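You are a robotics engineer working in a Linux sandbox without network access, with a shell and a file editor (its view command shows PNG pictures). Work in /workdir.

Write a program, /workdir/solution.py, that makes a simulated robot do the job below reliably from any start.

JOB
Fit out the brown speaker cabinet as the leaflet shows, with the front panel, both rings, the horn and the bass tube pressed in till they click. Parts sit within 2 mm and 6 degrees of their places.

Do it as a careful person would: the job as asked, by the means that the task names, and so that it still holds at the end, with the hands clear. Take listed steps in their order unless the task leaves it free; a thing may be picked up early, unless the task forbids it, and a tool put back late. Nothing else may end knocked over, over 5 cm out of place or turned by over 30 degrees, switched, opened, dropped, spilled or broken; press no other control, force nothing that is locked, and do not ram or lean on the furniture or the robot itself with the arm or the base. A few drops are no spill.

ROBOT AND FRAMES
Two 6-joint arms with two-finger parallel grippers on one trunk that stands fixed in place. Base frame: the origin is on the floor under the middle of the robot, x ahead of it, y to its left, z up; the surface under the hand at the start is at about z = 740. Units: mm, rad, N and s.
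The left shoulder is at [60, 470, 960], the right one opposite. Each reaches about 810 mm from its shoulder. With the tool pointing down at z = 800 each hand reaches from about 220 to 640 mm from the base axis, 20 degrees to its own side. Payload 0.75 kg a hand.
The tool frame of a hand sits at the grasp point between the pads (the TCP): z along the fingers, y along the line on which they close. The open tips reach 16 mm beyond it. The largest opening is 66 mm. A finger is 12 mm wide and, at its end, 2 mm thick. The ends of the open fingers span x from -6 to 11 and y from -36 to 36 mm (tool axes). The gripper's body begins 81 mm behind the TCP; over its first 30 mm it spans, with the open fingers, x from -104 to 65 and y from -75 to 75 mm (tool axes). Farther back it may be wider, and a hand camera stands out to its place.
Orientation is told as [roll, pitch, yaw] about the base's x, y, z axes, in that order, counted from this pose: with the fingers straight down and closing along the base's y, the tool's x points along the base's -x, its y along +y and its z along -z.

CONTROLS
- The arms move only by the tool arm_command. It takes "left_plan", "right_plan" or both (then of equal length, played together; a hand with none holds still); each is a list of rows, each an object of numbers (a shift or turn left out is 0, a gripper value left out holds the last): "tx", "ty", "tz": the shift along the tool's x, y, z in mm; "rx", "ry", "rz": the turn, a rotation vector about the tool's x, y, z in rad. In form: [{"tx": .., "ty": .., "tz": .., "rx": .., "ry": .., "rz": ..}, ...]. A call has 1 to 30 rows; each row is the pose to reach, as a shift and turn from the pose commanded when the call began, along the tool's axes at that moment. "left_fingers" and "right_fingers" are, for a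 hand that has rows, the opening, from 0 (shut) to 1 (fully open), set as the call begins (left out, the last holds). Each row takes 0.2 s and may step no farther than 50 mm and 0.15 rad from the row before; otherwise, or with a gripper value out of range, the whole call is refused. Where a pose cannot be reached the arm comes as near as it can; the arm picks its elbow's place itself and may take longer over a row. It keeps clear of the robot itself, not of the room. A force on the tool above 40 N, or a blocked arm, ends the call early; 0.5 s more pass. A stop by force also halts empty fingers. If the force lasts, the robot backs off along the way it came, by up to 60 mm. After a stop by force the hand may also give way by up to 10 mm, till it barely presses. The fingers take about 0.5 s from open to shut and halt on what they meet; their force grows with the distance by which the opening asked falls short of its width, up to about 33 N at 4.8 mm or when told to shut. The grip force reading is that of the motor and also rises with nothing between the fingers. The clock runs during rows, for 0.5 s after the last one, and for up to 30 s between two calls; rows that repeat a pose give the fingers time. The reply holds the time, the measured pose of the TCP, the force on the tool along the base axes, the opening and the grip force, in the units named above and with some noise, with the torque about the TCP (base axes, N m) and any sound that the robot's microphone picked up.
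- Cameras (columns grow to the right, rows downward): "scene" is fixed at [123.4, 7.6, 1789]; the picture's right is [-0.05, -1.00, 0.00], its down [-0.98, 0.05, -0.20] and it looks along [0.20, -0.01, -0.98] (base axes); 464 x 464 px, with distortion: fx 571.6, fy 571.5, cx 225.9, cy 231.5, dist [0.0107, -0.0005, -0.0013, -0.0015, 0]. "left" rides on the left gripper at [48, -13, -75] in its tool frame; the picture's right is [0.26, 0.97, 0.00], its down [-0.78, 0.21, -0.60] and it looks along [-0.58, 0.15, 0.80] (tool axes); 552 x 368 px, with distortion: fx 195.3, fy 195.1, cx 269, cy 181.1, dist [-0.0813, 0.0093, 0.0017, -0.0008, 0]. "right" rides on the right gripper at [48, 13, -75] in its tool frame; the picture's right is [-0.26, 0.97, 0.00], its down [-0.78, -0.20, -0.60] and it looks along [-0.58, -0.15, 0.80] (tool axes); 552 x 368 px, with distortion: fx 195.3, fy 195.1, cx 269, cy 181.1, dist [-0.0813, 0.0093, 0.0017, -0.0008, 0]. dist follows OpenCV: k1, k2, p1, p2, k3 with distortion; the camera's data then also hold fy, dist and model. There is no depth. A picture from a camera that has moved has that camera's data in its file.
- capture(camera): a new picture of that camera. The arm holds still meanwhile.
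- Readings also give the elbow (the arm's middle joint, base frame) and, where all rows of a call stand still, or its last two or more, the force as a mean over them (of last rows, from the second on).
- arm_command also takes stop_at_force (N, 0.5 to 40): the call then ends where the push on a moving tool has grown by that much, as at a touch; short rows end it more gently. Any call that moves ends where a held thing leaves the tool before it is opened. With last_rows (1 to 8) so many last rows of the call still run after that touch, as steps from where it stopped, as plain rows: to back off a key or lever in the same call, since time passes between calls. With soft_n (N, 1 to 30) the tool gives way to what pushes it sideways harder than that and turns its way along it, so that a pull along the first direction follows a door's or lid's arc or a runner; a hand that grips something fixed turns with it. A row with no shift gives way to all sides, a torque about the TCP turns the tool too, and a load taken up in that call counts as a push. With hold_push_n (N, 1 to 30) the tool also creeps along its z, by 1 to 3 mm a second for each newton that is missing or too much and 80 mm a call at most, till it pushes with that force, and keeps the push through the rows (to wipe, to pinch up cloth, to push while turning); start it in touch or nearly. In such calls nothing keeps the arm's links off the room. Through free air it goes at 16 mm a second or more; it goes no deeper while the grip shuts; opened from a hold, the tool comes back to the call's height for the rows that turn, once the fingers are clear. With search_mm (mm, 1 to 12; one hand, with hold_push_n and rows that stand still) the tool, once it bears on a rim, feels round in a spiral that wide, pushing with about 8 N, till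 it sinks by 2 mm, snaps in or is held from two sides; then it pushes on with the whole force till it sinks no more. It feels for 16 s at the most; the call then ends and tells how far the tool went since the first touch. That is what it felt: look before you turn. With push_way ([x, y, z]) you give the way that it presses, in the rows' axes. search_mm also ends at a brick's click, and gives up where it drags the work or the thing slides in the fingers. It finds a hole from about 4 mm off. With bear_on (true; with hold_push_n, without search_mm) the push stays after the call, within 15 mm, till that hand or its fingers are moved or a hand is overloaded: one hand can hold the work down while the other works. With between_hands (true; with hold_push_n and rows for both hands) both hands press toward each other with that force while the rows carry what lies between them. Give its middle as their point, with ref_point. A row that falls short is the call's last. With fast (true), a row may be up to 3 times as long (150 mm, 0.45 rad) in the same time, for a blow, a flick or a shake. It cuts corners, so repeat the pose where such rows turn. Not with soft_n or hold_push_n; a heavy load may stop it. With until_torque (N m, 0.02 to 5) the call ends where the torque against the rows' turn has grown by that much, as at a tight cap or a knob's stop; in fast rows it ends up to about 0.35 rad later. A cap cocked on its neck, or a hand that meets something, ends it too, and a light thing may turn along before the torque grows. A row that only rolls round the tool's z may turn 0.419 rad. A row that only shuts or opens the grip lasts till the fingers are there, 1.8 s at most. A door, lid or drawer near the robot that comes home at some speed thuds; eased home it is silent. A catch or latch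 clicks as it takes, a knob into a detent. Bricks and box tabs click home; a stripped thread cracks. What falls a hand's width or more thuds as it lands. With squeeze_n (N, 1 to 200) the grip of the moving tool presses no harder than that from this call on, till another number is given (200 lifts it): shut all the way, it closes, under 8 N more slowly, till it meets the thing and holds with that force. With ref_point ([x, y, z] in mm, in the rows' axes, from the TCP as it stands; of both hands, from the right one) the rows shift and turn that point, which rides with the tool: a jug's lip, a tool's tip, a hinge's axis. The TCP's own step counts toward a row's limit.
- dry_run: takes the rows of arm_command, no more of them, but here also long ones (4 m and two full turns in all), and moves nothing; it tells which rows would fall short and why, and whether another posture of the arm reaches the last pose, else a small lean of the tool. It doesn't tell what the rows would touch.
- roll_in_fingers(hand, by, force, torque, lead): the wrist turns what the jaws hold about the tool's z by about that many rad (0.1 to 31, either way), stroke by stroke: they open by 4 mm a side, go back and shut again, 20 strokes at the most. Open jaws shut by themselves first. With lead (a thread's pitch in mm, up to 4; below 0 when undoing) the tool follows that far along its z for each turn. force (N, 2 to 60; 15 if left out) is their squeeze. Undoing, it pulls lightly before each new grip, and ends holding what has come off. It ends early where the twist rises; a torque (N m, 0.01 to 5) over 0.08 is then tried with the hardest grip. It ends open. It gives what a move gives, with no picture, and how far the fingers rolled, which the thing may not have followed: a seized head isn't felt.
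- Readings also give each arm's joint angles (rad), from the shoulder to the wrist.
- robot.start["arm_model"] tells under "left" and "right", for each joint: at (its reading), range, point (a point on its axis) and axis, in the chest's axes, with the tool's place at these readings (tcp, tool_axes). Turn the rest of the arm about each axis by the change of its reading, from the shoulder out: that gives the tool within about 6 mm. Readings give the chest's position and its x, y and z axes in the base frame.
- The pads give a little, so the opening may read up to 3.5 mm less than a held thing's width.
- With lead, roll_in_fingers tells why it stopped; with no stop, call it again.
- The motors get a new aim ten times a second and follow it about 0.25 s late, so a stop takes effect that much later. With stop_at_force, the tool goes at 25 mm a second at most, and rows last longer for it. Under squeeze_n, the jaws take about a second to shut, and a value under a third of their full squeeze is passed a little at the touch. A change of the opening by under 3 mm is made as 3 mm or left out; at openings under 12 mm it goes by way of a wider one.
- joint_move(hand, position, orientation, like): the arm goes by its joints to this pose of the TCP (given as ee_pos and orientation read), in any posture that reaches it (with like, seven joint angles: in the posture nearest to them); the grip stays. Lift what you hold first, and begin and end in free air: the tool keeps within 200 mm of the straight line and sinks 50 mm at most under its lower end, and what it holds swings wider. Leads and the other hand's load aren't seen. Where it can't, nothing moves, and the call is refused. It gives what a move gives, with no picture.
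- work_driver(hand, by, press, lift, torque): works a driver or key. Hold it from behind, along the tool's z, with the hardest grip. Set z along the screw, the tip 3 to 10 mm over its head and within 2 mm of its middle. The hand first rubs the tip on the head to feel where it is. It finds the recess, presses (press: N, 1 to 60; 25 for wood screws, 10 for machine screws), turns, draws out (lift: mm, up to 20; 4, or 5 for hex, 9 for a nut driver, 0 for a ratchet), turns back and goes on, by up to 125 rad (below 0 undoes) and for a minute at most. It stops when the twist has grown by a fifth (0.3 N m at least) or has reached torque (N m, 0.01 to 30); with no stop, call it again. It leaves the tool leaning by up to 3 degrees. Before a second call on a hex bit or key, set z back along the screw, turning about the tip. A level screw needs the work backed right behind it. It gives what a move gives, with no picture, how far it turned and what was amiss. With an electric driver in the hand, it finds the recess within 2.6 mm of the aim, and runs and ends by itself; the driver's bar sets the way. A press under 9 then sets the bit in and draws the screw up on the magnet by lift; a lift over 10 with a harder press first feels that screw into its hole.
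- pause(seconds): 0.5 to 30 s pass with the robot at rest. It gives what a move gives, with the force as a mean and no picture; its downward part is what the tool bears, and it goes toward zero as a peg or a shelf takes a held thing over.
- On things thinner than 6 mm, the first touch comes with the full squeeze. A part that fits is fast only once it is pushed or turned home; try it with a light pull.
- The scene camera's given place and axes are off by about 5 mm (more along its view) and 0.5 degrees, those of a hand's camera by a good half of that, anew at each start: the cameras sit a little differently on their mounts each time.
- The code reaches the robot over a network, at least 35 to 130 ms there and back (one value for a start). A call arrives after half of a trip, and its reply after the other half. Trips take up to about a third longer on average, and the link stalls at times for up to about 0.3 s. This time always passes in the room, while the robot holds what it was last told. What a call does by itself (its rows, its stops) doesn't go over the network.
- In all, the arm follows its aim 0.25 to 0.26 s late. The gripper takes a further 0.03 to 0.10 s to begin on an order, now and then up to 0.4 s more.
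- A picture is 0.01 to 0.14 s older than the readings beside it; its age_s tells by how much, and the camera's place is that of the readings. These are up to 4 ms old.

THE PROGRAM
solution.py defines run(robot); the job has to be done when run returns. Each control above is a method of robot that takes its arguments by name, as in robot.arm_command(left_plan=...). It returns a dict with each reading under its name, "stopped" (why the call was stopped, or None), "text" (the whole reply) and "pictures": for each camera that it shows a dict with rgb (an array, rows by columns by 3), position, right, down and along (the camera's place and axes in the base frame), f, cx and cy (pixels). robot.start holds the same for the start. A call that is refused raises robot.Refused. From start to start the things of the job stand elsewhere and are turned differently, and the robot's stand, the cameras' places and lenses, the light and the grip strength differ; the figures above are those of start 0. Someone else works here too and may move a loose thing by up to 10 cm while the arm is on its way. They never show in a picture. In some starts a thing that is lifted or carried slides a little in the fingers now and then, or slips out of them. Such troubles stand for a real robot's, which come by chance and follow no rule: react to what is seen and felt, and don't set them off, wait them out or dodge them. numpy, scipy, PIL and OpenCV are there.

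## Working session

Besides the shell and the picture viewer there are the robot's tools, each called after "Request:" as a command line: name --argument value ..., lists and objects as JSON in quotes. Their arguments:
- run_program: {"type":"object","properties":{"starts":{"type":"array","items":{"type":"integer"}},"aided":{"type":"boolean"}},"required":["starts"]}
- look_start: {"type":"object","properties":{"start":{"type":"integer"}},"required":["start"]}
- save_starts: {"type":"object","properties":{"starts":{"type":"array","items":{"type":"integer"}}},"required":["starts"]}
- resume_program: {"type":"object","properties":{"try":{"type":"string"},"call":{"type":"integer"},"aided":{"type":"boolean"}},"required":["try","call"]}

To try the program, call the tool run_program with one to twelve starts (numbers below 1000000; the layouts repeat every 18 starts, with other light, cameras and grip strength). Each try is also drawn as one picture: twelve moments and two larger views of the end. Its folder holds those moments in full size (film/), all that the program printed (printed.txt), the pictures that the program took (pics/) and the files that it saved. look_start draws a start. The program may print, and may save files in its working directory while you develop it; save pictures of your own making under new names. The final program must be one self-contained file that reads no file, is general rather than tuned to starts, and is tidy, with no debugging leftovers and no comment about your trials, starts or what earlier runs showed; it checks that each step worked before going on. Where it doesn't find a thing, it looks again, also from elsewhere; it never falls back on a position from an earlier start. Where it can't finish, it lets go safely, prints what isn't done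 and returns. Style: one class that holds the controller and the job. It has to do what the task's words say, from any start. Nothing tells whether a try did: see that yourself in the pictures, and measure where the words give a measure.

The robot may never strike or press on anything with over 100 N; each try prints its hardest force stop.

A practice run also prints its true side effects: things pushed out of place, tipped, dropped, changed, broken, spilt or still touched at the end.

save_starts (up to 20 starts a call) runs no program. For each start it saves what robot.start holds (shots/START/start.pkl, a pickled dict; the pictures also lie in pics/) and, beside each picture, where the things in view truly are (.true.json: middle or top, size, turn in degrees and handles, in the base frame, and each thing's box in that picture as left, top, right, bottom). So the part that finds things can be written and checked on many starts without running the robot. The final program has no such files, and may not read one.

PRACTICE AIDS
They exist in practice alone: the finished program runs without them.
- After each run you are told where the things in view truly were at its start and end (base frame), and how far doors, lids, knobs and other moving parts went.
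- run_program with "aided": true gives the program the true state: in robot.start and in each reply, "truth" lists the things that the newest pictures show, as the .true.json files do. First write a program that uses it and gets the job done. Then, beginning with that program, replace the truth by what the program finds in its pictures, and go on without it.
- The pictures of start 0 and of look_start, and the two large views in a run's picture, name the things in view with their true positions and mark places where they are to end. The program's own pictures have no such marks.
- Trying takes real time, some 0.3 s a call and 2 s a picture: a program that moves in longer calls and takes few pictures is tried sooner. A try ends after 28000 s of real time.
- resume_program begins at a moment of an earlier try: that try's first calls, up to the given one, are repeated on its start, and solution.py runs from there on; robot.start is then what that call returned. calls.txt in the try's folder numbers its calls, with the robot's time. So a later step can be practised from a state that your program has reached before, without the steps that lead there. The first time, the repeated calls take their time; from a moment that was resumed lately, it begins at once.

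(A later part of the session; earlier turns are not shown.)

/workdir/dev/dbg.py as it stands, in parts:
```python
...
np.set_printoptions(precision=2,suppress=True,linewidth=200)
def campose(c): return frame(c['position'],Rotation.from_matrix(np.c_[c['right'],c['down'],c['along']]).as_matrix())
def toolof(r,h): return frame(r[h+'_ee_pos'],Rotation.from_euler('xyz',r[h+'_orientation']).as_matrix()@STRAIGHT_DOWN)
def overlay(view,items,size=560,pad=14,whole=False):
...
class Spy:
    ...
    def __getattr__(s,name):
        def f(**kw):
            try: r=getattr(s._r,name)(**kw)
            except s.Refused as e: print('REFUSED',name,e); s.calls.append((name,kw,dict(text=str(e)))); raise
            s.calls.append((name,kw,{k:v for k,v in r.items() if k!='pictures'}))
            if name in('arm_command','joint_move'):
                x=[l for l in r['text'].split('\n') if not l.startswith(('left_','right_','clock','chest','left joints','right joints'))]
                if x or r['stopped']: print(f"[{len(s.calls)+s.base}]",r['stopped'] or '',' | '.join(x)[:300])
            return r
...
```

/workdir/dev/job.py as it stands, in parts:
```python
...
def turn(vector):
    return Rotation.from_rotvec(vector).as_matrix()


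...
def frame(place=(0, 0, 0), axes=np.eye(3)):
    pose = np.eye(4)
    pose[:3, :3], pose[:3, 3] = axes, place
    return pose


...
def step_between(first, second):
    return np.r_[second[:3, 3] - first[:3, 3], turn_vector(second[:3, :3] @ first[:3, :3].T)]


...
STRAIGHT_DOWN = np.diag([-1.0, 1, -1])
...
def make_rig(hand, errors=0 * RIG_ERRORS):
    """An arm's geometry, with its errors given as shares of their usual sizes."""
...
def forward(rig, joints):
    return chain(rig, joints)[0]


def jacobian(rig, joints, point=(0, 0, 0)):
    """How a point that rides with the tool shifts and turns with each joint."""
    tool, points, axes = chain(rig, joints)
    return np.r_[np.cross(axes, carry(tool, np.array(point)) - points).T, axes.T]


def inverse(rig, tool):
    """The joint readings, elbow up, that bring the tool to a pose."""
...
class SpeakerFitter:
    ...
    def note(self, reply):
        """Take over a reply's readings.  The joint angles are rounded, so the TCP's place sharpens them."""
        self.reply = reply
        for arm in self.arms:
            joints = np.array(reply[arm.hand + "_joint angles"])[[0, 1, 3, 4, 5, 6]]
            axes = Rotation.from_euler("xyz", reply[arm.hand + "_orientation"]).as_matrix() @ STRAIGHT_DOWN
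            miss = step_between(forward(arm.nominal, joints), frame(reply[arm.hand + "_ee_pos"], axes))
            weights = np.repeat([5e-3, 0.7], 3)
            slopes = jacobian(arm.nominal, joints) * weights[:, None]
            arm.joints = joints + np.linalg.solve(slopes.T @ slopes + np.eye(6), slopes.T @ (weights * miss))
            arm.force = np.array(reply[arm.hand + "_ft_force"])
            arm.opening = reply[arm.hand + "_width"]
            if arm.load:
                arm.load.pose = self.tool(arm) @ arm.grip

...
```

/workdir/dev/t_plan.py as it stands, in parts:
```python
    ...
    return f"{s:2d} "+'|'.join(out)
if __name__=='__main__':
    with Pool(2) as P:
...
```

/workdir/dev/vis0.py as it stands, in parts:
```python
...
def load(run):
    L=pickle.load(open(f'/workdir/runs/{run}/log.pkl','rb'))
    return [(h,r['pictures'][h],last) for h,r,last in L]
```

Request:
run_program --starts '[36,38,40,44]' --aided true

```text
start 36: the program ran to its end; ended at 256 s after 123 calls; force stops 0; side effects: none; picture: runs/020_start36/film.png
truly, at the start (base frame, mm): brown speaker cabinet middle [386.0, 9.0, 771.0], turned -84.0 degrees; green crossover board middle [288.0, 217.0, 751.0], turned -8.0 degrees; foam block middle [556.0, 309.0, 758.0], turned 2.0 degrees; cabinet brace middle [467.0, 205.0, 768.0], turned -94.0 degrees; cabinet brace middle [515.0, 202.0, 768.0], turned -94.0 degrees; woofer middle [290.0, -226.0, 756.0], turned -108.0 degrees; woofer middle [402.0, -222.0, 756.0], turned 99.0 degrees; tweeter middle [311.0, -343.0, 752.0], turned -127.0 degrees; grey front panel middle [386.0, -129.0, 748.0], turned -94.0 degrees; silver trim ring middle [305.0, 117.0, 745.0], turned -148.0 degrees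; silver trim ring middle [397.0, 107.0, 745.0], turned -86.0 degrees; red tweeter horn middle [471.0, 109.0, 747.0], turned -95.0 degrees; black bass tube middle [380.0, 209.0, 754.0], turned 141.0 degrees; brace stand middle [491.0, 204.0, 748.0], turned -94.0 degrees; black heat sink middle [375.0, 395.0, 758.0], turned -82.0 degrees; red fuse middle [310.0, 445.0, 756.0], turned -90.0 degrees
truly, at the end (base frame, mm): brown speaker cabinet middle [386.0, 9.0, 771.0], turned -84.0 degrees; green crossover board middle [288.0, 217.0, 751.0], turned -8.0 degrees; foam block middle [556.0, 309.0, 758.0], turned 2.0 degrees; cabinet brace middle [320.0, 2.0, 771.0], turned -84.0 degrees; cabinet brace middle [514.0, 202.0, 768.0], turned -94.0 degrees; woofer middle [290.0, -226.0, 756.0], turned -108.0 degrees; woofer middle [402.0, -222.0, 756.0], turned 99.0 degrees; tweeter middle [311.0, -343.0, 752.0], turned -127.0 degrees; grey front panel middle [386.0, -129.0, 748.0], turned -94.0 degrees; silver trim ring middle [305.0, 117.0, 745.0], turned -148.0 degrees; silver trim ring middle [397.0, 107.0, 745.0], turned -86.0 degrees; red tweeter horn middle [471.0, 109.0, 747.0], turned -95.0 degrees; black bass tube middle [380.0, 209.0, 754.0], turned 141.0 degrees; black keypad middle [418.0, -545.0, 783.0], turned -90.0 degrees; red front cover middle [445.0, -545.0, 780.0], turned -90.0 degrees; small phone screen middle [467.0, -545.0, 782.0], turned -90.0 degrees
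op 0 seat (0s)
  58   188s   sight brace  q0.81 n132 [0.7 0.6 -0.9][0.0 0.4 0.2] T[467.0 205.0 768.0] y-94.0 t0 z[745.0, 792.0]
  60   191s   sight brace  q0.79 n119 [0.4 -0.0 0.8][-0.2 -0.1 0.0] T[467.0 205.0 768.0] y-94.0 t0 z[745.0, 792.0]
  66   196s   lower left -0.5 calls 3 miss [0.4 -0.3 0.5][-0.1 -0.0 0.2] F [1.0 -1.2 1.8]
  68   198s   shut w5.0 33.2
  70   200s   load q0.81 n98 chg [-0.1 -0.0 1.1][0.7 0.2 0.4] w5.0 T[467.0 206.0 792.0] y-94.0 t1 z[768.0, 815.0]
  72   205s   sight cabinet  q0.78 n796 [0.5 0.0 0.5][0.1 -0.0 0.0] T[386.0 9.0 771.0] y-84.0 t0 z[740.0, 802.0]
  72   205s   load q0.79 n98 chg [-0.2 0.3 1.0][-0.5 -0.2 0.5] w5.0 T[319.0 4.0 851.0] y-83.0 t1 z[827.0, 875.0]
  79   211s   sight cabinet  q0.80 n726 [-0.2 0.2 -0.2][-0.0 0.0 0.1] T[386.0 9.0 771.0] y-84.0 t0 z[740.0, 802.0]
  79   211s   load q0.75 n99 chg [0.2 -0.0 0.2][-0.1 0.2 0.3] w5.0 T[321.0 2.0 831.0] y-83.0 t0 z[807.0, 854.0]
  85   216s   sight cabinet  q0.78 n735 [0.0 -0.1 -0.0][0.0 -0.1 -0.0] T[386.0 9.0 771.0] y-84.0 t0 z[740.0, 802.0]
  85   216s   load q0.74 n97 chg [-0.3 0.1 0.4][-0.1 -0.2 0.3] w5.0 T[320.0 2.0 832.0] y-83.0 t0 z[808.0, 855.0]
  91   220s   sight cabinet  q0.80 n720 [0.0 -0.1 0.6][-0.0 -0.1 0.1] T[386.0 9.0 771.0] y-84.0 t0 z[740.0, 802.0]
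  91   220s   load q0.73 n95 chg [-0.0 0.0 0.3][0.1 0.0 -0.1] w5.0 T[320.0 2.0 832.0] y-83.0 t0 z[808.0, 855.0]
  95   224s   lower left 0.1 calls 4 miss [-1.3 0.9 -0.1][0.0 0.0 0.3] F [-1.5 3.9 0.7]
 101   228s   sight cabinet  q0.78 n701 [-0.0 0.3 -1.0][0.1 -0.0 -0.0] T[386.0 9.0 771.0] y-84.0 t0 z[740.0, 802.0]
 101   228s   load q0.80 n95 chg [-0.2 0.0 0.1][0.0 -0.1 0.0] w5.0 T[318.0 2.0 823.0] y-83.0 t0 z[799.0, 847.0]
 106   232s   sight cabinet  q0.79 n701 [-0.4 0.3 -0.0][-0.0 -0.0 -0.2] T[386.0 9.0 771.0] y-84.0 t0 z[740.0, 802.0]
 106   232s   load q0.74 n95 chg [0.1 -0.1 0.1][0.1 0.2 0.2] w5.0 T[320.0 3.0 822.0] y-83.0 t0 z[799.0, 846.0]
 112   236s   sight cabinet  q0.80 n690 [-0.1 0.0 0.7][-0.1 -0.1 -0.3] T[385.0 9.0 771.0] y-84.0 t0 z[740.0, 802.0]
 112   236s   load q0.76 n97 chg [-0.2 -0.0 -0.2][0.0 -0.3 0.0] w5.0 T[320.0 3.0 821.0] y-83.0 t0 z[797.0, 844.0]
 117   241s   lower left 37.6 calls 5 miss [-0.5 1.8 -37.6][0.7 -0.2 0.0] F [-3.9 5.5 2.8]
 120   244s   sight cabinet  q0.78 n880 [0.1 0.2 -0.3][0.0 0.2 0.0] T[386.0 9.0 771.0] y-84.0 t0 z[740.0, 802.0]
 120   244s   seated q0.99 n57 [0.1 0.0 0.4][-0.1 0.1 0.2]
 120   244s STATE end real 270 cpu 64
 123   256s pictures 31 real 277 cpu 64

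start 38: the program ran to its end; ended at 359 s after 160 calls; force stops 0; side effects: none; picture: runs/020_start38/film.png
truly, at the start (base frame, mm): brown speaker cabinet middle [401.0, -48.0, 771.0], turned -91.0 degrees; green crossover board middle [348.0, 176.0, 751.0], turned -110.0 degrees; foam block middle [361.0, 248.0, 758.0], turned 1.0 degrees; cabinet brace middle [459.0, 137.0, 768.0], turned -101.0 degrees; cabinet brace middle [506.0, 128.0, 768.0], turned -101.0 degrees; woofer middle [281.0, -343.0, 756.0], turned -43.0 degrees; woofer middle [500.0, -309.0, 756.0], turned 167.0 degrees; tweeter middle [333.0, -252.0, 752.0], turned -8.0 degrees; grey front panel middle [416.0, -151.0, 748.0], turned -82.0 degrees; silver trim ring middle [299.0, 86.0, 745.0], turned -78.0 degrees; silver trim ring middle [391.0, 53.0, 745.0], turned -92.0 degrees; red tweeter horn middle [465.0, 42.0, 747.0], turned 95.0 degrees; black bass tube middle [464.0, 276.0, 754.0], turned -49.0 degrees; brace stand middle [483.0, 132.0, 748.0], turned -101.0 degrees; black heat sink middle [375.0, 345.0, 758.0], turned -82.0 degrees; speaker leaflet middle [622.0, -64.0, 887.0], turned -93.0 degrees
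truly, at the end (base frame, mm): brown speaker cabinet middle [355.0, -21.0, 771.0], turned -92.0 degrees; cabinet brace middle [289.0, -19.0, 771.0], turned -92.0 degrees; woofer middle [281.0, -343.0, 756.0], turned -43.0 degrees; woofer middle [500.0, -309.0, 756.0], turned 167.0 degrees; tweeter middle [333.0, -252.0, 752.0], turned -8.0 degrees; grey front panel middle [416.0, -151.0, 748.0], turned -82.0 degrees; silver trim ring middle [299.0, 86.0, 745.0], turned -78.0 degrees; silver trim ring middle [391.0, 53.0, 745.0], turned -92.0 degrees; red tweeter horn middle [465.0, 42.0, 747.0], turned 95.0 degrees; black keypad middle [418.0, -595.0, 783.0], turned -90.0 degrees; red front cover middle [445.0, -595.0, 780.0], turned -90.0 degrees; radio module middle [375.0, 490.0, 748.0], turned -96.0 degrees; mixer chassis middle [375.0, 680.0, 764.0], turned -90.0 degrees; small phone screen middle [467.0, -595.0, 782.0], turned -90.0 degrees; phone holder middle [445.0, -595.0, 762.0], turned -90.0 degrees; black knob middle [440.0, 515.0, 748.0], turned -90.0 degrees
]
  74   206s   seek woofer 5 [270.1 -339.0 -0.0]
  74   206s   seek woofer 5 [489.4 -303.1 0.0]
  74   206s   seek ring 5 [281.9 91.7 -4.2]
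  74   206s   seek ring 5 [375.5 59.3 -2.3]
  74   206s   seek horn 5 [448.9 48.7 -20.7]
  74   206s   seek tweeter 5 [321.0 -246.9 31.8]
  74   206s   seek tube 5 False
  86   269s   seek tube 4 [619.9 -444.0 -45.2]
  86   269s edge 230.12697712975188
  86   269s STATE 0 brace real 288 cpu 75
  86   269s plan brace 2.0 left w6 tilt 0 drop 0 seat (0s)
  86   269s plan brace 2.2 left w6 tilt 6 drop 0 seat (0s)
  92   292s   sight brace  q0.90 n98 [-3.7 0.8 0.5][-0.0 0.3 0.3] T[459.0 137.0 768.0] y-101.0 t0 z[745.0, 792.0]
  92   292s   sight brace  q0.86 n113 [-3.8 2.3 0.3][-0.1 0.1 0.2] T[506.0 128.0 768.0] y-101.0 t0 z[745.0, 792.0]
  94   294s   sight brace  q0.76 n93 [0.2 0.1 0.0][-0.0 -0.2 0.3] T[459.0 137.0 768.0] y-101.0 t0 z[745.0, 792.0]
  99   298s   lower left -1.4 calls 3 miss [1.5 -1.2 1.4][-0.3 -0.6 0.2] F [-2.5 3.8 1.4]
 105   303s   shut w4.8 32.4
 107   305s   load q0.72 n80 chg [-0.3 -0.1 0.2][-0.2 -0.4 0.8] w4.8 T[455.0 141.0 785.0] y-101.0 t1 z[761.0, 809.0]
 109   310s   sight cabinet  q0.71 n620 [0.3 -0.1 0.7][-0.0 0.2 -0.0] T[355.0 -22.0 771.0] y-92.0 t0 z[740.0, 802.0]
 109   310s   load q0.81 n78 chg [0.4 0.2 -1.1][-0.1 0.7 -0.7] w4.8 T[289.0 -18.0 851.0] y-91.0 t1 z[827.0, 874.0]
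 116   315s   sight cabinet  q0.72 n542 [-0.4 0.3 0.0][0.1 -0.1 0.0] T[355.0 -22.0 771.0] y-92.0 t0 z[740.0, 802.0]
 116   315s   load q0.75 n77 chg [-0.3 0.1 0.3][0.2 -0.5 -0.4] w4.8 T[290.0 -19.0 826.0] y-92.0 t0 z[803.0, 850.0]
 119   318s   lower left -0.4 calls 3 miss [0.9 -0.4 0.4][-0.0 -0.7 -0.2] F [0.2 -1.0 0.7]
 125   322s   sight cabinet  q0.79 n534 [-0.1 0.4 0.3][-0.2 0.1 -0.4] T[355.0 -21.0 771.0] y-92.0 t0 z[740.0, 802.0]
 125   322s   load q0.74 n76 chg [0.1 0.0 0.1][0.1 -0.1 -0.5] w4.8 T[288.0 -19.0 814.0] y-92.0 t1 z[791.0, 838.0]
 131   326s   sight cabinet  q0.79 n496 [0.1 -0.1 -0.2][-0.0 -0.3 0.1] T[355.0 -21.0 771.0] y-92.0 t0 z[740.0, 802.0]
 131   326s   load q0.78 n75 chg [0.2 0.1 0.9][-0.0 0.7 0.1] w4.8 T[289.0 -19.0 818.0] y-92.0 t0 z[794.0, 841.0]
 154   345s   lower left 0.5 calls 23 miss [-0.0 -0.2 -0.5][-0.2 -0.5 -0.8] F [-3.2 6.2 0.3]
 157   348s   sight cabinet  q0.76 n559 [-0.0 -0.1 0.2][0.1 0.3 -0.2] T[355.0 -21.0 771.0] y-92.0 t0 z[740.0, 802.0]
 157   348s   seated q1.00 n28 [-0.1 -0.0 -0.1][-0.0 -0.2 0.2]
 157   348s STATE end real 372 cpu 78
 160   359s pictures 38 real 379 cpu 78

start 40: the program ran to its end; ended at 296 s after 130 calls; force stops 0; side effects: none; picture: runs/020_start40/film.png
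truly, at the start (base frame, mm): brown speaker cabinet middle [408.0, -143.0, 771.0], turned -93.0 degrees; green crossover board middle [298.0, 31.0, 751.0], turned -49.0 degrees; foam block middle [535.0, 155.0, 758.0], turned -144.0 degrees; cabinet brace middle [477.0, 61.0, 768.0], turned -99.0 degrees; cabinet brace middle [524.0, 53.0, 768.0], turned -99.0 degrees; woofer middle [293.0, -350.0, 756.0], turned 70.0 degrees; woofer middle [519.0, -353.0, 756.0], turned -142.0 degrees; tweeter middle [326.0, -419.0, 752.0], turned 106.0 degrees; grey front panel middle [429.0, -266.0, 748.0], turned -88.0 degrees; silver trim ring middle [322.0, -45.0, 745.0], turned -94.0 degrees; silver trim ring middle [421.0, -33.0, 745.0], turned 65.0 degrees; red tweeter horn middle [518.0, -40.0, 747.0], turned 96.0 degrees; black bass tube middle [395.0, 80.0, 754.0], turned -109.0 degrees; brace stand middle [500.0, 57.0, 748.0], turned -99.0 degrees; black heat sink middle [375.0, 245.0, 758.0], turned -82.0 degrees; red fuse middle [310.0, 295.0, 756.0], turned -90.0 degrees
truly, at the end (base frame, mm): brown speaker cabinet middle [408.0, -143.0, 771.0], turned -92.0 degrees; green crossover board middle [298.0, 31.0, 751.0], turned -49.0 degrees; foam block middle [535.0, 155.0, 758.0], turned -144.0 degrees; cabinet brace middle [342.0, -140.0, 771.0], turned 88.0 degrees; cabinet brace middle [524.0, 53.0, 768.0], turned -99.0 degrees; woofer middle [293.0, -350.0, 756.0], turned 70.0 degrees; woofer middle [519.0, -353.0, 756.0], turned -142.0 degrees; tweeter middle [326.0, -419.0, 752.0], turned 106.0 degrees; grey front panel middle [429.0, -266.0, 748.0], turned -88.0 degrees; silver trim ring middle [322.0, -45.0, 745.0], turned -94.0 degrees; silver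 trim ring middle [421.0, -33.0, 745.0], turned 65.0 degrees; red tweeter horn middle [518.0, -40.0, 747.0], turned 96.0 degrees; black bass tube middle [395.0, 80.0, 754.0], turned -109.0 degrees; black keypad middle [418.0, -695.0, 783.0], turned -90.0 degrees; blue capacitor middle [305.0, 415.0, 756.0], turned -55.0 degrees; red front cover middle [445.0, -695.0, 780.0], turned -90.0 degrees
 178s   seek ring 6 [323.7 -47.3 -4.5]
  64   178s   seek ring 6 [422.3 -36.6 -3.2]
  64   178s   seek horn 6 [520.1 -43.6 -13.5]
  64   178s   seek tweeter 6 [325.7 -421.3 -62.0]
  64   178s   seek tube 6 [418.3 70.8 160.5]
  64   178s edge 244.63884255399807
  64   178s STATE 0 brace real 219 cpu 73
  64   178s plan brace 13.4 left w58 tilt 18 drop 0 relay [372.6 20.0] (3s)
  64   178s plan brace 6.5 right w6 tilt 29 drop 0 seat (0s)
  72   231s   sight brace  q0.91 n59 [0.3 -0.7 -0.1][0.0 -0.2 -0.3] T[477.0 61.0 768.0] y-99.0 t0 z[745.0, 792.0]
  74   233s   sight brace  q0.82 n76 [0.1 0.9 -0.6][-0.1 0.2 0.1] T[477.0 61.0 768.0] y-99.0 t0 z[745.0, 792.0]
  80   238s   lower left -1.6 calls 4 miss [3.0 0.8 1.6][0.5 -0.2 -0.0] F [1.9 0.6 1.0]
  86   243s   shut w4.7 33.2
  88   245s   load q0.95 n45 chg [0.5 -0.2 0.9][-0.0 -1.1 -0.1] w4.7 T[477.0 59.0 786.0] y-100.0 t1 z[762.0, 809.0]
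  92   258s   sight cabinet  q0.75 n390 [0.1 -0.2 0.1][-0.3 0.0 -0.0] T[408.0 -143.0 771.0] y-93.0 t0 z[740.0, 802.0]
  92   258s   load q0.99 n41 chg [0.0 -0.1 -0.0][-0.1 1.2 0.5] w4.7 T[342.0 -139.0 857.0] y87.0 t1 z[833.0, 880.0]
  99   264s   sight cabinet  q0.76 n381 [0.1 0.2 0.3][0.2 0.1 -0.1] T[408.0 -143.0 771.0] y-93.0 t0 z[740.0, 802.0]
  99   264s   load q0.99 n44 chg [0.3 0.0 0.1][0.0 -0.6 -0.1] w4.7 T[342.0 -142.0 830.0] y87.0 t0 z[806.0, 853.0]
 105   268s   sight cabinet  q0.74 n394 [-0.2 -0.7 -0.3][-0.2 -0.2 0.1] T[408.0 -143.0 771.0] y-93.0 t0 z[740.0, 802.0]
 105   268s   load q0.97 n47 chg [0.2 0.0 -0.2][0.0 0.2 0.1] w4.7 T[342.0 -141.0 830.0] y87.0 t1 z[807.0, 854.0]
 109   272s   lower left -0.5 calls 4 miss [0.3 -0.0 0.5][0.2 -0.7 0.3] F [-1.2 -2.4 0.6]
 115   276s   sight cabinet  q0.74 n409 [0.1 0.2 -0.2][-0.0 -0.0 0.1] T[408.0 -143.0 771.0] y-92.0 t0 z[740.0, 802.0]
 115   276s   load q0.99 n44 chg [0.2 0.1 -0.0][-0.1 1.4 -0.0] w4.7 T[343.0 -140.0 819.0] y88.0 t0 z[796.0, 843.0]
 121   280s   sight cabinet  q0.79 n409 [-0.1 -0.1 0.2][0.1 0.1 0.1] T[408.0 -143.0 771.0] y-92.0 t0 z[740.0, 802.0]
 121   280s   load q0.97 n45 chg [0.1 -0.0 -0.2][0.1 0.0 -0.0] w4.7 T[342.0 -141.0 820.0] y88.0 t1 z[796.0, 844.0]
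 124   282s   lower left 43.2 calls 3 miss [-0.4 -0.8 -43.2][-0.1 0.0 -0.4] F [-0.8 -0.9 2.0]
 127   286s   sight cabinet  q0.72 n446 [-0.1 0.0 -0.1][0.1 0.2 -0.1] T[408.0 -143.0 771.0] y-92.0 t0 z[740.0, 802.0]
 127   286s   seated q1.00 n19 [0.1 0.3 0.0][-0.5 0.1 -0.1]
 127   286s STATE end real 329 cpu 78
 130   296s pictures 31 real 335 cpu 78

start 44: the program ran to its end; ended at 357 s after 162 calls; force stops 0; side effects: none; picture: runs/020_start44/film.png
truly, at the start (base frame, mm): brown speaker cabinet middle [438.0, -157.0, 771.0], turned -88.0 degrees; green crossover board middle [378.0, 59.0, 751.0], turned 134.0 degrees; foam block middle [356.0, 225.0, 758.0], turned -150.0 degrees; cabinet brace middle [517.0, 56.0, 768.0], turned -85.0 degrees; cabinet brace middle [565.0, 60.0, 768.0], turned -85.0 degrees; woofer middle [360.0, -433.0, 756.0], turned -17.0 degrees; woofer middle [619.0, -388.0, 756.0], turned -176.0 degrees; tweeter middle [533.0, -328.0, 752.0], turned -20.0 degrees; grey front panel middle [441.0, -249.0, 748.0], turned -89.0 degrees; silver trim ring middle [355.0, -23.0, 745.0], turned -22.0 degrees; silver trim ring middle [454.0, -42.0, 745.0], turned -76.0 degrees; black bass tube middle [450.0, 98.0, 754.0], turned -137.0 degrees; black heat sink middle [425.0, 245.0, 758.0], turned -82.0 degrees; red fuse middle [360.0, 295.0, 756.0], turned -90.0 degrees; brace stand middle [541.0, 58.0, 748.0], turned -85.0 degrees; fuse stand middle [360.0, 295.0, 746.0], turned -90.0 degrees
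truly, at the end (base frame, mm): brown speaker cabinet middle [468.0, -161.0, 771.0], turned -88.0 degrees; green crossover board middle [378.0, 59.0, 751.0], turned 134.0 degrees; foam block middle [356.0, 225.0, 758.0], turned -150.0 degrees; cabinet brace middle [402.0, -164.0, 771.0], turned 91.0 degrees; woofer middle [360.0, -433.0, 756.0], turned -17.0 degrees; woofer middle [619.0, -388.0, 756.0], turned -176.0 degrees; tweeter middle [533.0, -328.0, 752.0], turned -20.0 degrees; grey front panel middle [441.0, -249.0, 748.0], turned -89.0 degrees; silver trim ring middle [355.0, -23.0, 745.0], turned -22.0 degrees; silver trim ring middle [454.0, -42.0, 745.0], turned -76.0 degrees; black bass tube middle [450.0, 98.0, 754.0], turned -137.0 degrees; mixer chassis middle [425.0, 580.0, 764.0], turned -90.0 degrees; black keypad middle [468.0, -695.0, 783.0], turned -90.0 degrees; blue capacitor middle [355.0, 415.0, 756.0], turned -55.0 degrees; red front cover middle [495.0, -695.0, 780.0], turned -90.0 degrees; corroded phone board middle [506.0, -590.0, 755.0], turned -90.0 degrees
eft 0.1 calls 2 miss [3.2 -1.5 -0.1][-0.2 -0.5 -0.6] F [0.8 -1.1 1.2]
  94   262s   shut w5.3 33.2
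  96   264s   load q0.66 n100 chg [-0.0 1.0 0.3][-1.4 0.2 1.9] w5.3 T[516.0 57.0 791.0] y-85.0 t1 z[768.0, 815.0]
  99   271s   load q0.81 n96 chg [0.0 0.3 -1.0][-0.3 0.3 -1.1] w5.3 T[337.0 -77.0 811.0] y-29.0 t0 z[787.0, 835.0]
 109   280s   lower left 3.6 calls 4 miss [-1.2 1.3 -3.6][0.1 0.2 0.4] F [3.6 -7.7 1.0]
 112   283s   sight brace  q0.82 n148 [0.2 -1.2 -0.0][0.1 -0.1 -0.2] T[338.0 -76.0 763.0] y-30.0 t0 z[740.0, 787.0]
 112   283s plan brace 15.3 left w58 tilt 29 drop 0 relay [406.8 -12.0] (2s)
 112   283s plan brace 1.9 right w6 tilt 0 drop 0 seat (0s)
 119   306s   sight brace  q0.90 n94 [-0.3 0.3 -0.5][-0.3 -0.0 0.2] T[338.0 -76.0 763.0] y-30.0 t0 z[740.0, 787.0]
 121   308s   sight brace  q0.87 n95 [0.1 0.0 0.1][0.2 0.1 0.3] T[338.0 -76.0 763.0] y-30.0 t0 z[740.0, 787.0]
 125   312s   lower left -0.8 calls 3 miss [-1.8 0.7 0.8][-0.2 0.2 0.3] F [0.3 0.7 1.2]
 131   316s   shut w5.3 33.0
 133   318s   load q0.93 n79 chg [0.1 -0.4 -0.2][0.8 0.1 -0.2] w5.3 T[338.0 -75.0 786.0] y-30.0 t1 z[762.0, 810.0]
 136   328s   sight cabinet  q0.72 n645 [0.0 0.3 0.3][0.1 0.1 -0.0] T[468.0 -162.0 771.0] y-88.0 t0 z[740.0, 802.0]
 136   328s   load q0.71 n81 chg [-0.2 0.2 1.8][-0.1 -0.3 -0.7] w5.3 T[402.0 -164.0 851.0] y91.0 t0 z[828.0, 875.0]
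 143   333s   sight cabinet  q0.76 n542 [0.1 -0.1 -0.1][-0.1 -0.2 0.1] T[468.0 -162.0 771.0] y-88.0 t0 z[740.0, 802.0]
 143   333s   load q0.72 n81 chg [-0.1 0.0 -0.0][-0.2 -0.2 0.0] w5.3 T[401.0 -165.0 830.0] y91.0 t1 z[807.0, 854.0]
 145   334s   sight cabinet  q0.77 n550 [0.1 0.0 0.1][0.1 0.0 -0.0] T[468.0 -162.0 771.0] y-88.0 t0 z[740.0, 802.0]
 145   334s   load q0.72 n80 chg [-0.0 0.0 0.6][-0.1 0.1 -0.1] w5.3 T[402.0 -164.0 831.0] y91.0 t1 z[807.0, 855.0]
 148   337s   lower left -0.4 calls 3 miss [-1.0 -0.9 0.4][-0.5 -0.0 -0.0] F [0.2 0.5 1.2]
 152   339s   sight cabinet  q0.79 n501 [-0.2 0.1 0.1][-0.0 0.1 -0.1] T[468.0 -162.0 771.0] y-88.0 t0 z[740.0, 802.0]
 152   339s   load q0.63 n76 chg [0.1 -0.1 -1.3][-0.1 -0.2 0.6] w5.3 T[402.0 -165.0 821.0] y91.0 t0 z[797.0, 844.0]
 156   343s   lower left 40.3 calls 4 miss [-2.0 -1.9 -40.3][-0.5 -0.0 0.6] F [-0.7 -3.0 8.7]
 159   346s   sight cabinet  q0.70 n667 [0.3 0.5 0.0][0.0 0.0 -0.1] T[468.0 -161.0 771.0] y-88.0 t0 z[740.0, 802.0]
 159   346s   seated q0.99 n41 [-0.0 0.4 0.9][-0.6 -0.1 -0.5]
 159   346s STATE end real 387 cpu 78
 162   357s pictures 39 real 395 cpu 78
```

```bash
cd /workdir; head -30 runs/020_start38/printed.txt; head -5 runs/020_start36/calls.txt | cut -c1-200; cat > dev/t_joint.py <<'E'
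from dbg import *
import sys
def trace(run,a,b,hand):
    C=pickle.load(open(f'/workdir/runs/{run}/calls.pkl','rb')); rig=make_rig(hand); cmd=None; last=None; out=[]
    for i,(name,kw,r) in enumerate(C,1):
        if name=='joint_move' and kw['hand']==hand: cmd=frame(kw['position'],Rotation.from_euler('xyz',kw['orientation']).as_matrix()@STRAIGHT_DOWN)
        if name=='arm_command' and hand+'_plan' in kw:
            w=kw[hand+'_plan'][-1]; cmd=cmd@frame([w['tx'],w['ty'],w['tz']],turn([w['rx'],w['ry'],w['rz']]))
            q=np.array(r[hand+'_joint angles'])[[0,1,3,4,5,6]]; miss=step_between(forward(rig,q),toolof(r,hand)); wt=np.repeat([5e-3,.7],3); J=jacobian(rig,q)*wt[:,None]; q=q+np.linalg.solve(J.T@J+np.eye(6),J.T@(wt*miss))
            aim=inverse(rig,cmd)
            if last is not None and a<=i<=b: print(i,len(kw[hand+'_plan']),'daim',((aim-last[0])*1e3).round(0),'dq',((q-last[1])*1e3).round(1),'lag',((aim-q)*1e3).round(1),'F',r[hand+'_ft_force'],'p',r[hand+'_ee_pos'])
            last=aim,q
if __name__=='__main__': trace(sys.argv[1],int(sys.argv[2]),int(sys.argv[3]),sys.argv[4])
E
cd dev; python3 t_joint.py 020_start40 70 126 right
```

```text
  24    64s calibrated right [388.2 -42.5 740.0] [545.8 -51.3 740.0]
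Trying again: the left camera's views of the cabinet don't agree.
  69   190s calibrated left [338.7 -15.4 740.0] [545.8 -51.3 740.0]
  74   206s   seek panel 5 [403.2 -145.1 8.8]
  74   206s   seek rack 5 [467.1 139.8 -10.1]
  74   206s   seek foam 5 [342.5 254.8 91.5]
  74   206s   seek board 5 [331.3 182.6 -19.4]
  74   206s   seek woofer 5 [270.1 -339.0 -0.0]
  74   206s   seek woofer 5 [489.4 -303.1 0.0]
  74   206s   seek ring 5 [281.9 91.7 -4.2]
  74   206s   seek ring 5 [375.5 59.3 -2.3]
  74   206s   seek horn 5 [448.9 48.7 -20.7]
  74   206s   seek tweeter 5 [321.0 -246.9 31.8]
  74   206s   seek tube 5 False
  86   269s   seek tube 4 [619.9 -444.0 -45.2]
  86   269s edge 230.12697712975188
  86   269s STATE 0 brace real 288 cpu 75
  86   269s plan brace 2.0 left w6 tilt 0 drop 0 seat (0s)
  86   269s plan brace 2.2 left w6 tilt 6 drop 0 seat (0s)
  92   292s   sight brace  q0.90 n98 [-3.7 0.8 0.5][-0.0 0.3 0.3] T[459.0 137.0 768.0] y-101.0 t0 z[745.0, 792.0]
  92   292s   sight brace  q0.86 n113 [-3.8 2.3 0.3][-0.1 0.1 0.2] T[506.0 128.0 768.0] y-101.0 t0 z[745.0, 792.0]
  94   294s   sight brace  q0.76 n93 [0.2 0.1 0.0][-0.0 -0.2 0.3] T[459.0 137.0 768.0] y-101.0 t0 z[745.0, 792.0]
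  99   298s   lower left -1.4 calls 3 miss [1.5 -1.2 1.4][-0.3 -0.6 0.2] F [-2.5 3.8 1.4]
 105   303s   shut w4.8 32.4
 107   305s   load q0.72 n80 chg [-0.3 -0.1 0.2][-0.2 -0.4 0.8] w4.8 T[455.0 141.0 785.0] y-101.0 t1 z[761.0, 809.0]
 109   310s   sight cabinet  q0.71 n620 [0.3 -0.1 0.7][-0.0 0.2 -0.0] T[355.0 -22.0 771.0] y-92.0 t0 z[740.0, 802.0]
 109   310s   load q0.81 n78 chg [0.4 0.2 -1.1][-0.1 0.7 -0.7] w4.8 T[289.0 -18.0 851.0] y-91.0 t1 z[827.0, 874.0]
 116   315s   sight cabinet  q0.72 n542 [-0.4 0.3 0.0][0.1 -0.1 0.0] T[355.0 -22.0 771.0] y-92.0 t0 z[740.0, 802.0]
 116   315s   load q0.75 n77 chg [-0.3 0.1 0.3][0.2 -0.5 -0.4] w4.8 T[290.0 -19.0 826.0] y-92.0 t0 z[803.0, 850.0]
 119   318s   lower left -0.4 calls 3 miss [0.9 -0.4 0.4][-0.0 -0.7 -0.2] F [0.2 -1.0 0.7]
1 1.1 s joint_move
2 1.9 s joint_move
3 6.9 s arm_command
4 7.8 s arm_command
5 10.2 s arm_command
70 3 daim [-3.  5.  2.  1. -6. -2.] dq [ -0.1  15.4 -10.    3.9  -5.2  -7. ] lag [ -0.2 -23.5   0.5   5.2  -9.2  -3.2] F [-1.1, -0.1, 0.0] p [476.4, 50.6, 851.0]
71 1 daim [ 0.  0. -0. -0.  0.  0.] dq [ -0.1   0.3  14.1  -0.3 -13.9  -3.3] lag [ -0.2 -23.8 -13.6   5.5   4.7   0.1] F [4.0, 5.2, -0.6] p [476.5, 49.9, 846.5]
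73 6 daim [   2.   27.   77.   19. -110.  -38.] dq [ -0.7  28.4  57.7  22.7 -95.9 -37.1] lag [  2.4 -24.7   5.7   1.7  -9.7  -0.6] F [1.7, 1.2, 0.8] p [477.3, 50.1, 814.2]
75 1 daim [  5.  23. -25.  -0.   0.   0.] dq [ 1.1 11.6 -5.6  0.5 -2.1 -0.3] lag [  6.7 -13.1 -13.7   1.2  -7.7  -0.3] F [-5.1, -6.0, 0.8] p [476.8, 50.7, 808.8]
76 1 daim [ 1.  1. -3.  0. -0.  0.] dq [ 1.8  1.2 -2.9  0.1 -3.4  0.6] lag [  5.7 -13.1 -14.2   1.   -4.3  -1. ] F [-4.6, -4.3, 1.2] p [476.6, 52.2, 809.3]
77 1 daim [-3. 13. -7.  0. -0.  0.] dq [ 0.1  4.6 -0.4  0.8 -7.8 -2.4] lag [  2.2  -5.1 -20.7   0.3   3.6   1.5] F [-4.2, -2.6, 1.3] p [477.2, 52.6, 807.1]
78 1 daim [ 4.  2.  5. -0.  0.  0.] dq [ 0.2  5.8 -1.3  2.4  4.3 -2.5] lag [  5.9  -9.2 -14.6  -2.1  -0.7   4. ] F [-1.3, -1.9, 1.7] p [476.0, 52.2, 803.5]
79 1 daim [ -4.   4.  24.   0. -15.  -0.] dq [ 0.4 10.2 -0.7 -7.1 -3.8  8.4] lag [  2.  -15.2   9.9   5.  -11.5  -4.4] F [0.4, 0.6, 1.3] p [476.2, 51.0, 796.8]
80 1 daim [ 6.  7.  0. -0. -8.  0.] dq [  3.2   3.2  12.5   4.7 -15.4  -5.5] lag [  4.6 -11.1  -2.3   0.3  -4.3   1. ] F [1.9, 0.6, 1.0] p [473.8, 51.6, 791.5]
81 1 daim [ -8.   1. -21.  -0.   0.   0.] dq [ 0.5  5.3 -3.7  1.9 -6.6 -1.7] lag [ -3.9 -15.8 -19.8  -1.7   2.3   2.7] F [-4.6, -3.8, 0.6] p [474.4, 52.7, 789.9]
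82 1 daim [ -2. -16.   4.   0.  -0.  -0.] dq [-0.1 -0.2  4.1 -1.9 -3.9  0.6] lag [ -6.1 -31.6 -19.6   0.2   6.2   2.1] F [6.6, 7.0, -2.2] p [474.5, 52.1, 788.7]
83 1 daim [-1. -5.  2.  0. -0. -0.] dq [-0.  -1.2  1.7 -0.3  3.4  0. ] lag [ -6.6 -35.1 -19.    0.5   2.8   2.1] F [0.5, 1.5, -1.2] p [474.0, 51.7, 788.5]
84 1 daim [-1. -0. -4. -0.  0.  0.] dq [-3.3  0.2 -9.1 -0.9 11.8  0.7] lag [ -4.2 -35.8 -14.4   1.4  -9.    1.4] F [-1.3, -1.8, -1.1] p [475.5, 50.7, 790.8]
85 1 daim [ 10.  22. -12.   0.   0.   0.] dq [  0.1  -0.3 -12.   -2.   -1.7   2. ] lag [  5.5 -13.3 -14.2   3.3  -7.3  -0.6] F [-3.8, -4.8, 0.5] p [478.0, 52.9, 795.5]
86 1 daim [ 0. -0.  0. -0.  0.  0.] dq [ 1.2  0.1  0.1 -0.1 -8.   0.4] lag [  4.3 -13.3 -14.3   3.4   0.6  -0.9] F [0.7, 0.8, 0.4] p [478.6, 54.2, 796.0]
87 7 daim [ -4. -47.  -3. -17.  48.  25.] dq [  0.3 -27.9  -5.4 -13.7  45.4  19.1] lag [ -0.1 -32.8 -11.9   0.    3.    4.7] F [5.3, 6.9, -1.7] p [476.6, 52.0, 812.6]
89 22 daim [  61. -231.   78. -224.  439. -929.] dq [  57.2 -224.2   69.5 -222.3  445.3 -919.9] lag [  4.1 -39.8  -3.6  -1.6  -3.1  -4. ] F [2.8, 2.1, -1.1] p [419.4, -5.7, 898.8]
90 22 daim [  103.  -175.   332.  -334.   371. -1845.] dq [  102.4  -176.8   323.2  -329.7   366.6 -1843.4] lag [  4.5 -38.1   5.   -6.    1.1  -5.4] F [4.4, 5.3, -1.2] p [347.0, -120.3, 916.9]
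91 12 daim [   6.   41.   91.  -26.  -77. -155.] dq [  10.1   22.4  100.5  -31.6  -72.5 -164.9] lag [  0.  -19.9  -4.3   0.1  -3.8   4.8] F [-0.8, -1.9, -0.8] p [341.5, -132.3, 881.5]
93 5 daim [ -4.  19.  44.   7. -66.   3.] dq [ -3.   15.6  53.3   7.1 -69.9   9.5] lag [ -0.6 -16.9 -13.8  -0.3  -0.   -1.8] F [-1.8, -2.9, 0.0] p [339.5, -135.8, 857.9]
94 1 daim [ -7.  19. -19.   0.  -0.   0.] dq [ -0.9  10.7 -15.7   0.3  -1.8  -1.4] lag [ -6.4  -8.3 -17.2  -0.6   1.8  -0.3] F [-4.4, -4.7, -0.1] p [341.8, -133.0, 856.1]
95 1 daim [ -1. -22.  25.  -0.   0.  -0.] dq [-3.   1.5  6.8  0.8  0.3 -0.2] lag [ -4.  -31.4   1.   -1.4   1.5  -0.2] F [2.8, 4.6, -1.1] p [341.4, -135.5, 854.2]
96 1 daim [ 10.  -2. -21.   0.   0.  -0.] dq [ 1.6 -0.2 -7.8  1.1  3.4  0.4] lag [  5.  -32.8 -12.4  -2.5  -1.9  -0.6] F [0.2, -1.1, -2.0] p [341.7, -133.5, 856.0]
97 1 daim [-11.   1.  18.  -0.   0.   0.] dq [ 0.1 -1.1 15.  -0.  -8.8 -0.6] lag [ -6.  -30.6  -9.5  -2.5   6.9   0.1] F [2.9, 5.3, -1.7] p [340.2, -135.8, 852.8]
98 1 daim [ -0.  -5. -11.   0.   0.   0.] dq [-3.  -0.7 -5.6  0.5  4.7  0.4] lag [ -3.3 -35.3 -15.2  -3.    2.2  -0.3] F [-0.6, 0.0, -1.4] p [341.5, -135.8, 854.6]
100 1 daim [11.  2. -6. -0.  0. -0.] dq [ 2.6 -0.3 -2.  -0.4 -4.5 -0. ] lag [  4.8 -33.2 -18.8  -2.5   6.6  -0.3] F [0.9, 0.9, -1.6] p [341.6, -134.0, 854.8]
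101 1 daim [ -5.  29. -11.   0.  11.   0.] dq [  0.2   3.6 -10.9  -1.2   8.9   0. ] lag [ -0.1  -7.4 -18.9  -1.3   8.4  -0.3] F [-2.4, -3.9, 0.4] p [342.4, -133.0, 856.1]
102 1 daim [  6. -27.  22.   0.  -0.   0.] dq [ 1.6  0.5  0.8 -0.4  9.1  0. ] lag [  3.9 -34.4   2.1  -0.9  -0.7  -0.4] F [2.6, 3.6, -1.2] p [340.8, -134.3, 856.5]
103 1 daim [-10.  29. -24.   0.   0.   0.] dq [-0.1  2.2 -1.3  0.  -4.6  0. ] lag [ -5.9  -7.6 -20.9  -1.    3.9  -0.4] F [-2.6, -3.7, 1.6] p [341.4, -133.5, 855.3]
104 1 daim [ -0. -27.  21.   0.  -0.   0.] dq [-1.2 -0.2  0.9  0.2  2.5 -0.3] lag [ -4.9 -34.1  -0.7  -1.1   1.4  -0.1] F [3.1, 4.4, -1.0] p [341.4, -134.3, 855.5]
106 1 daim [  5.  26.   8.   0. -17.   0.] dq [ -0.5   0.9   8.5   1.3 -18.2  -0. ] lag [ 0.2 -9.  -1.  -2.5  2.9 -0.1] F [1.1, 1.0, 1.7] p [341.8, -133.8, 851.9]
107 1 daim [ -0.   8. -18.   0.   0.  -0.] dq [-0.2  8.3 -3.2 -0.1  1.8  0.1] lag [ -0.   -9.6 -15.9  -2.3   1.1  -0.2] F [-2.7, -3.6, -0.1] p [341.7, -134.2, 849.1]
108 1 daim [-0.  9. -6.  0. -0.  0.] dq [-0.1  6.1 -1.5 -0.1 -4.4 -0.2] lag [ -0.2  -6.4 -20.   -2.3   5.5   0.1] F [-2.2, -5.2, 0.6] p [342.1, -133.7, 846.3]
109 1 daim [-0.  2. 10.  0.  0. -0.] dq [ 0.3  6.7 -2.1  0.4  2.7  0.5] lag [ -0.6 -10.6  -7.4  -2.7   2.8  -0.4] F [-1.2, -2.4, 0.6] p [341.5, -134.1, 844.0]
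110 1 daim [ -5. -24.  -2.  -0.   0.   0.] dq [ 0.1  0.5 -1.5 -1.9  2.2 -1.3] lag [ -5.8 -34.9  -8.1  -0.7   0.7   0.9] F [0.1, -0.6, -2.0] p [341.8, -134.3, 844.3]
111 1 daim [  5.  -9.  22.  -0. -18.  -0.] dq [ -0.1  -7.7  15.4  -0.2 -17.3   0.2] lag [ -0.3 -35.7  -1.8  -0.5   0.2   0.7] F [3.4, 5.3, -1.7] p [341.6, -134.8, 843.3]
112 1 daim [ 5. -2.  2.  0.  0.  0.] dq [ 2.  -4.8  7.4 -1.4 -5.6 -0.1] lag [  3.2 -32.8  -7.3   0.9   5.8   0.8] F [4.8, 5.6, -1.7] p [340.8, -134.9, 843.6]
113 1 daim [ -9.  -3. -13.   0.  -0.   0.] dq [-2.9 -1.5 -2.8  1.6  2.2 -0. ] lag [ -3.2 -34.3 -17.2  -0.7   3.6   0.8] F [0.0, -0.4, -0.6] p [341.8, -135.0, 844.9]
114 1 daim [ 9. 26.  7.  0.  0. -0.] dq [-0.2  0.4 -0.8  0.1 -6.3 -0.1] lag [ 5.9 -8.6 -9.7 -0.8  9.8  0.9] F [1.8, 1.2, 1.4] p [342.7, -133.9, 844.2]
116 1 daim [  0. -41.  32.  -0. -33.   0.] dq [  0.2 -14.7  27.7  -0.3 -23.7  -0.1] lag [  6.  -34.4  -5.2  -0.5   0.5   1.1] F [2.9, 5.5, -2.0] p [341.4, -135.8, 843.4]
117 1 daim [ 0. -2. -6.  0.  0.  0.] dq [ 1.2 -3.8  0.6  0.2 -3.2  0.4] lag [  5.2 -32.3 -11.7  -0.6   3.7   0.7] F [2.8, 4.0, -1.8] p [341.4, -134.8, 844.7]
118 1 daim [-5. 11. 10.  0. -0.  0.] dq [ 0.1 -1.1  6.5  1.6 -3.7 -0.1] lag [  0.3 -20.   -7.7  -2.2   7.5   0.8] F [1.7, 3.3, 0.3] p [340.5, -135.6, 843.5]
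119 1 daim [ -6. -15. -13.  -0.   0.  -0.] dq [ 0.1 -0.5 -1.9  0.1  5.5  1.1] lag [ -5.7 -34.6 -18.4  -2.4   1.9  -0.3] F [0.2, 0.2, -2.1] p [340.2, -135.9, 844.6]
120 1 daim [-0. 28. -5.  0.  0. -0.] dq [-0.4 -0.  -3.8 -2.   2.  -0.8] lag [ -5.6  -6.5 -19.5  -0.4  -0.1   0.5] F [-2.5, -3.0, 0.1] p [341.1, -135.6, 845.6]
122 1 daim [ 6.  7. -4. -0.  0. -0.] dq [-0.2  6.1 -1.4  0.4 -4.6  0. ] lag [  0.1  -5.2 -21.6  -0.8   4.6   0.5] F [-2.9, -3.8, 0.2] p [341.5, -135.0, 842.7]
123 1 daim [-0.  5.  0. -0. -0.  0.] dq [-0.7  1.3  0.3  0.6 -2.7 -0.1] lag [  0.7  -1.2 -21.5  -1.4   7.2   0.6] F [-1.9, -2.2, 0.1] p [341.6, -135.0, 841.9]
124 1 daim [ 5.  1.  1.  0.  0. -0.] dq [ 0.2  1.   0.4  1.4 -1.6  0.2] lag [  5.5  -1.4 -20.6  -2.8   8.8   0.4] F [-0.8, -0.9, 2.0] p [341.3, -134.8, 841.2]
125 1 daim [ 0.  0.  0. -0.  0.  0.] dq [ 0.8  6.1 -0.6 -1.7  4.5  0.1] lag [  4.7  -7.5 -20.   -1.    4.3   0.3] F [-2.4, -5.2, 1.1] p [340.7, -135.8, 839.1]
126 9 daim [ -5. -73. -32.  -2.  95. -30.] dq [  0.1 -56.4 -49.   -0.1  99.8 -28.7] lag [ -0.2 -24.2  -3.2  -3.   -0.7  -0.5] F [-0.1, 0.1, -0.2] p [341.5, -134.3, 881.6]
```

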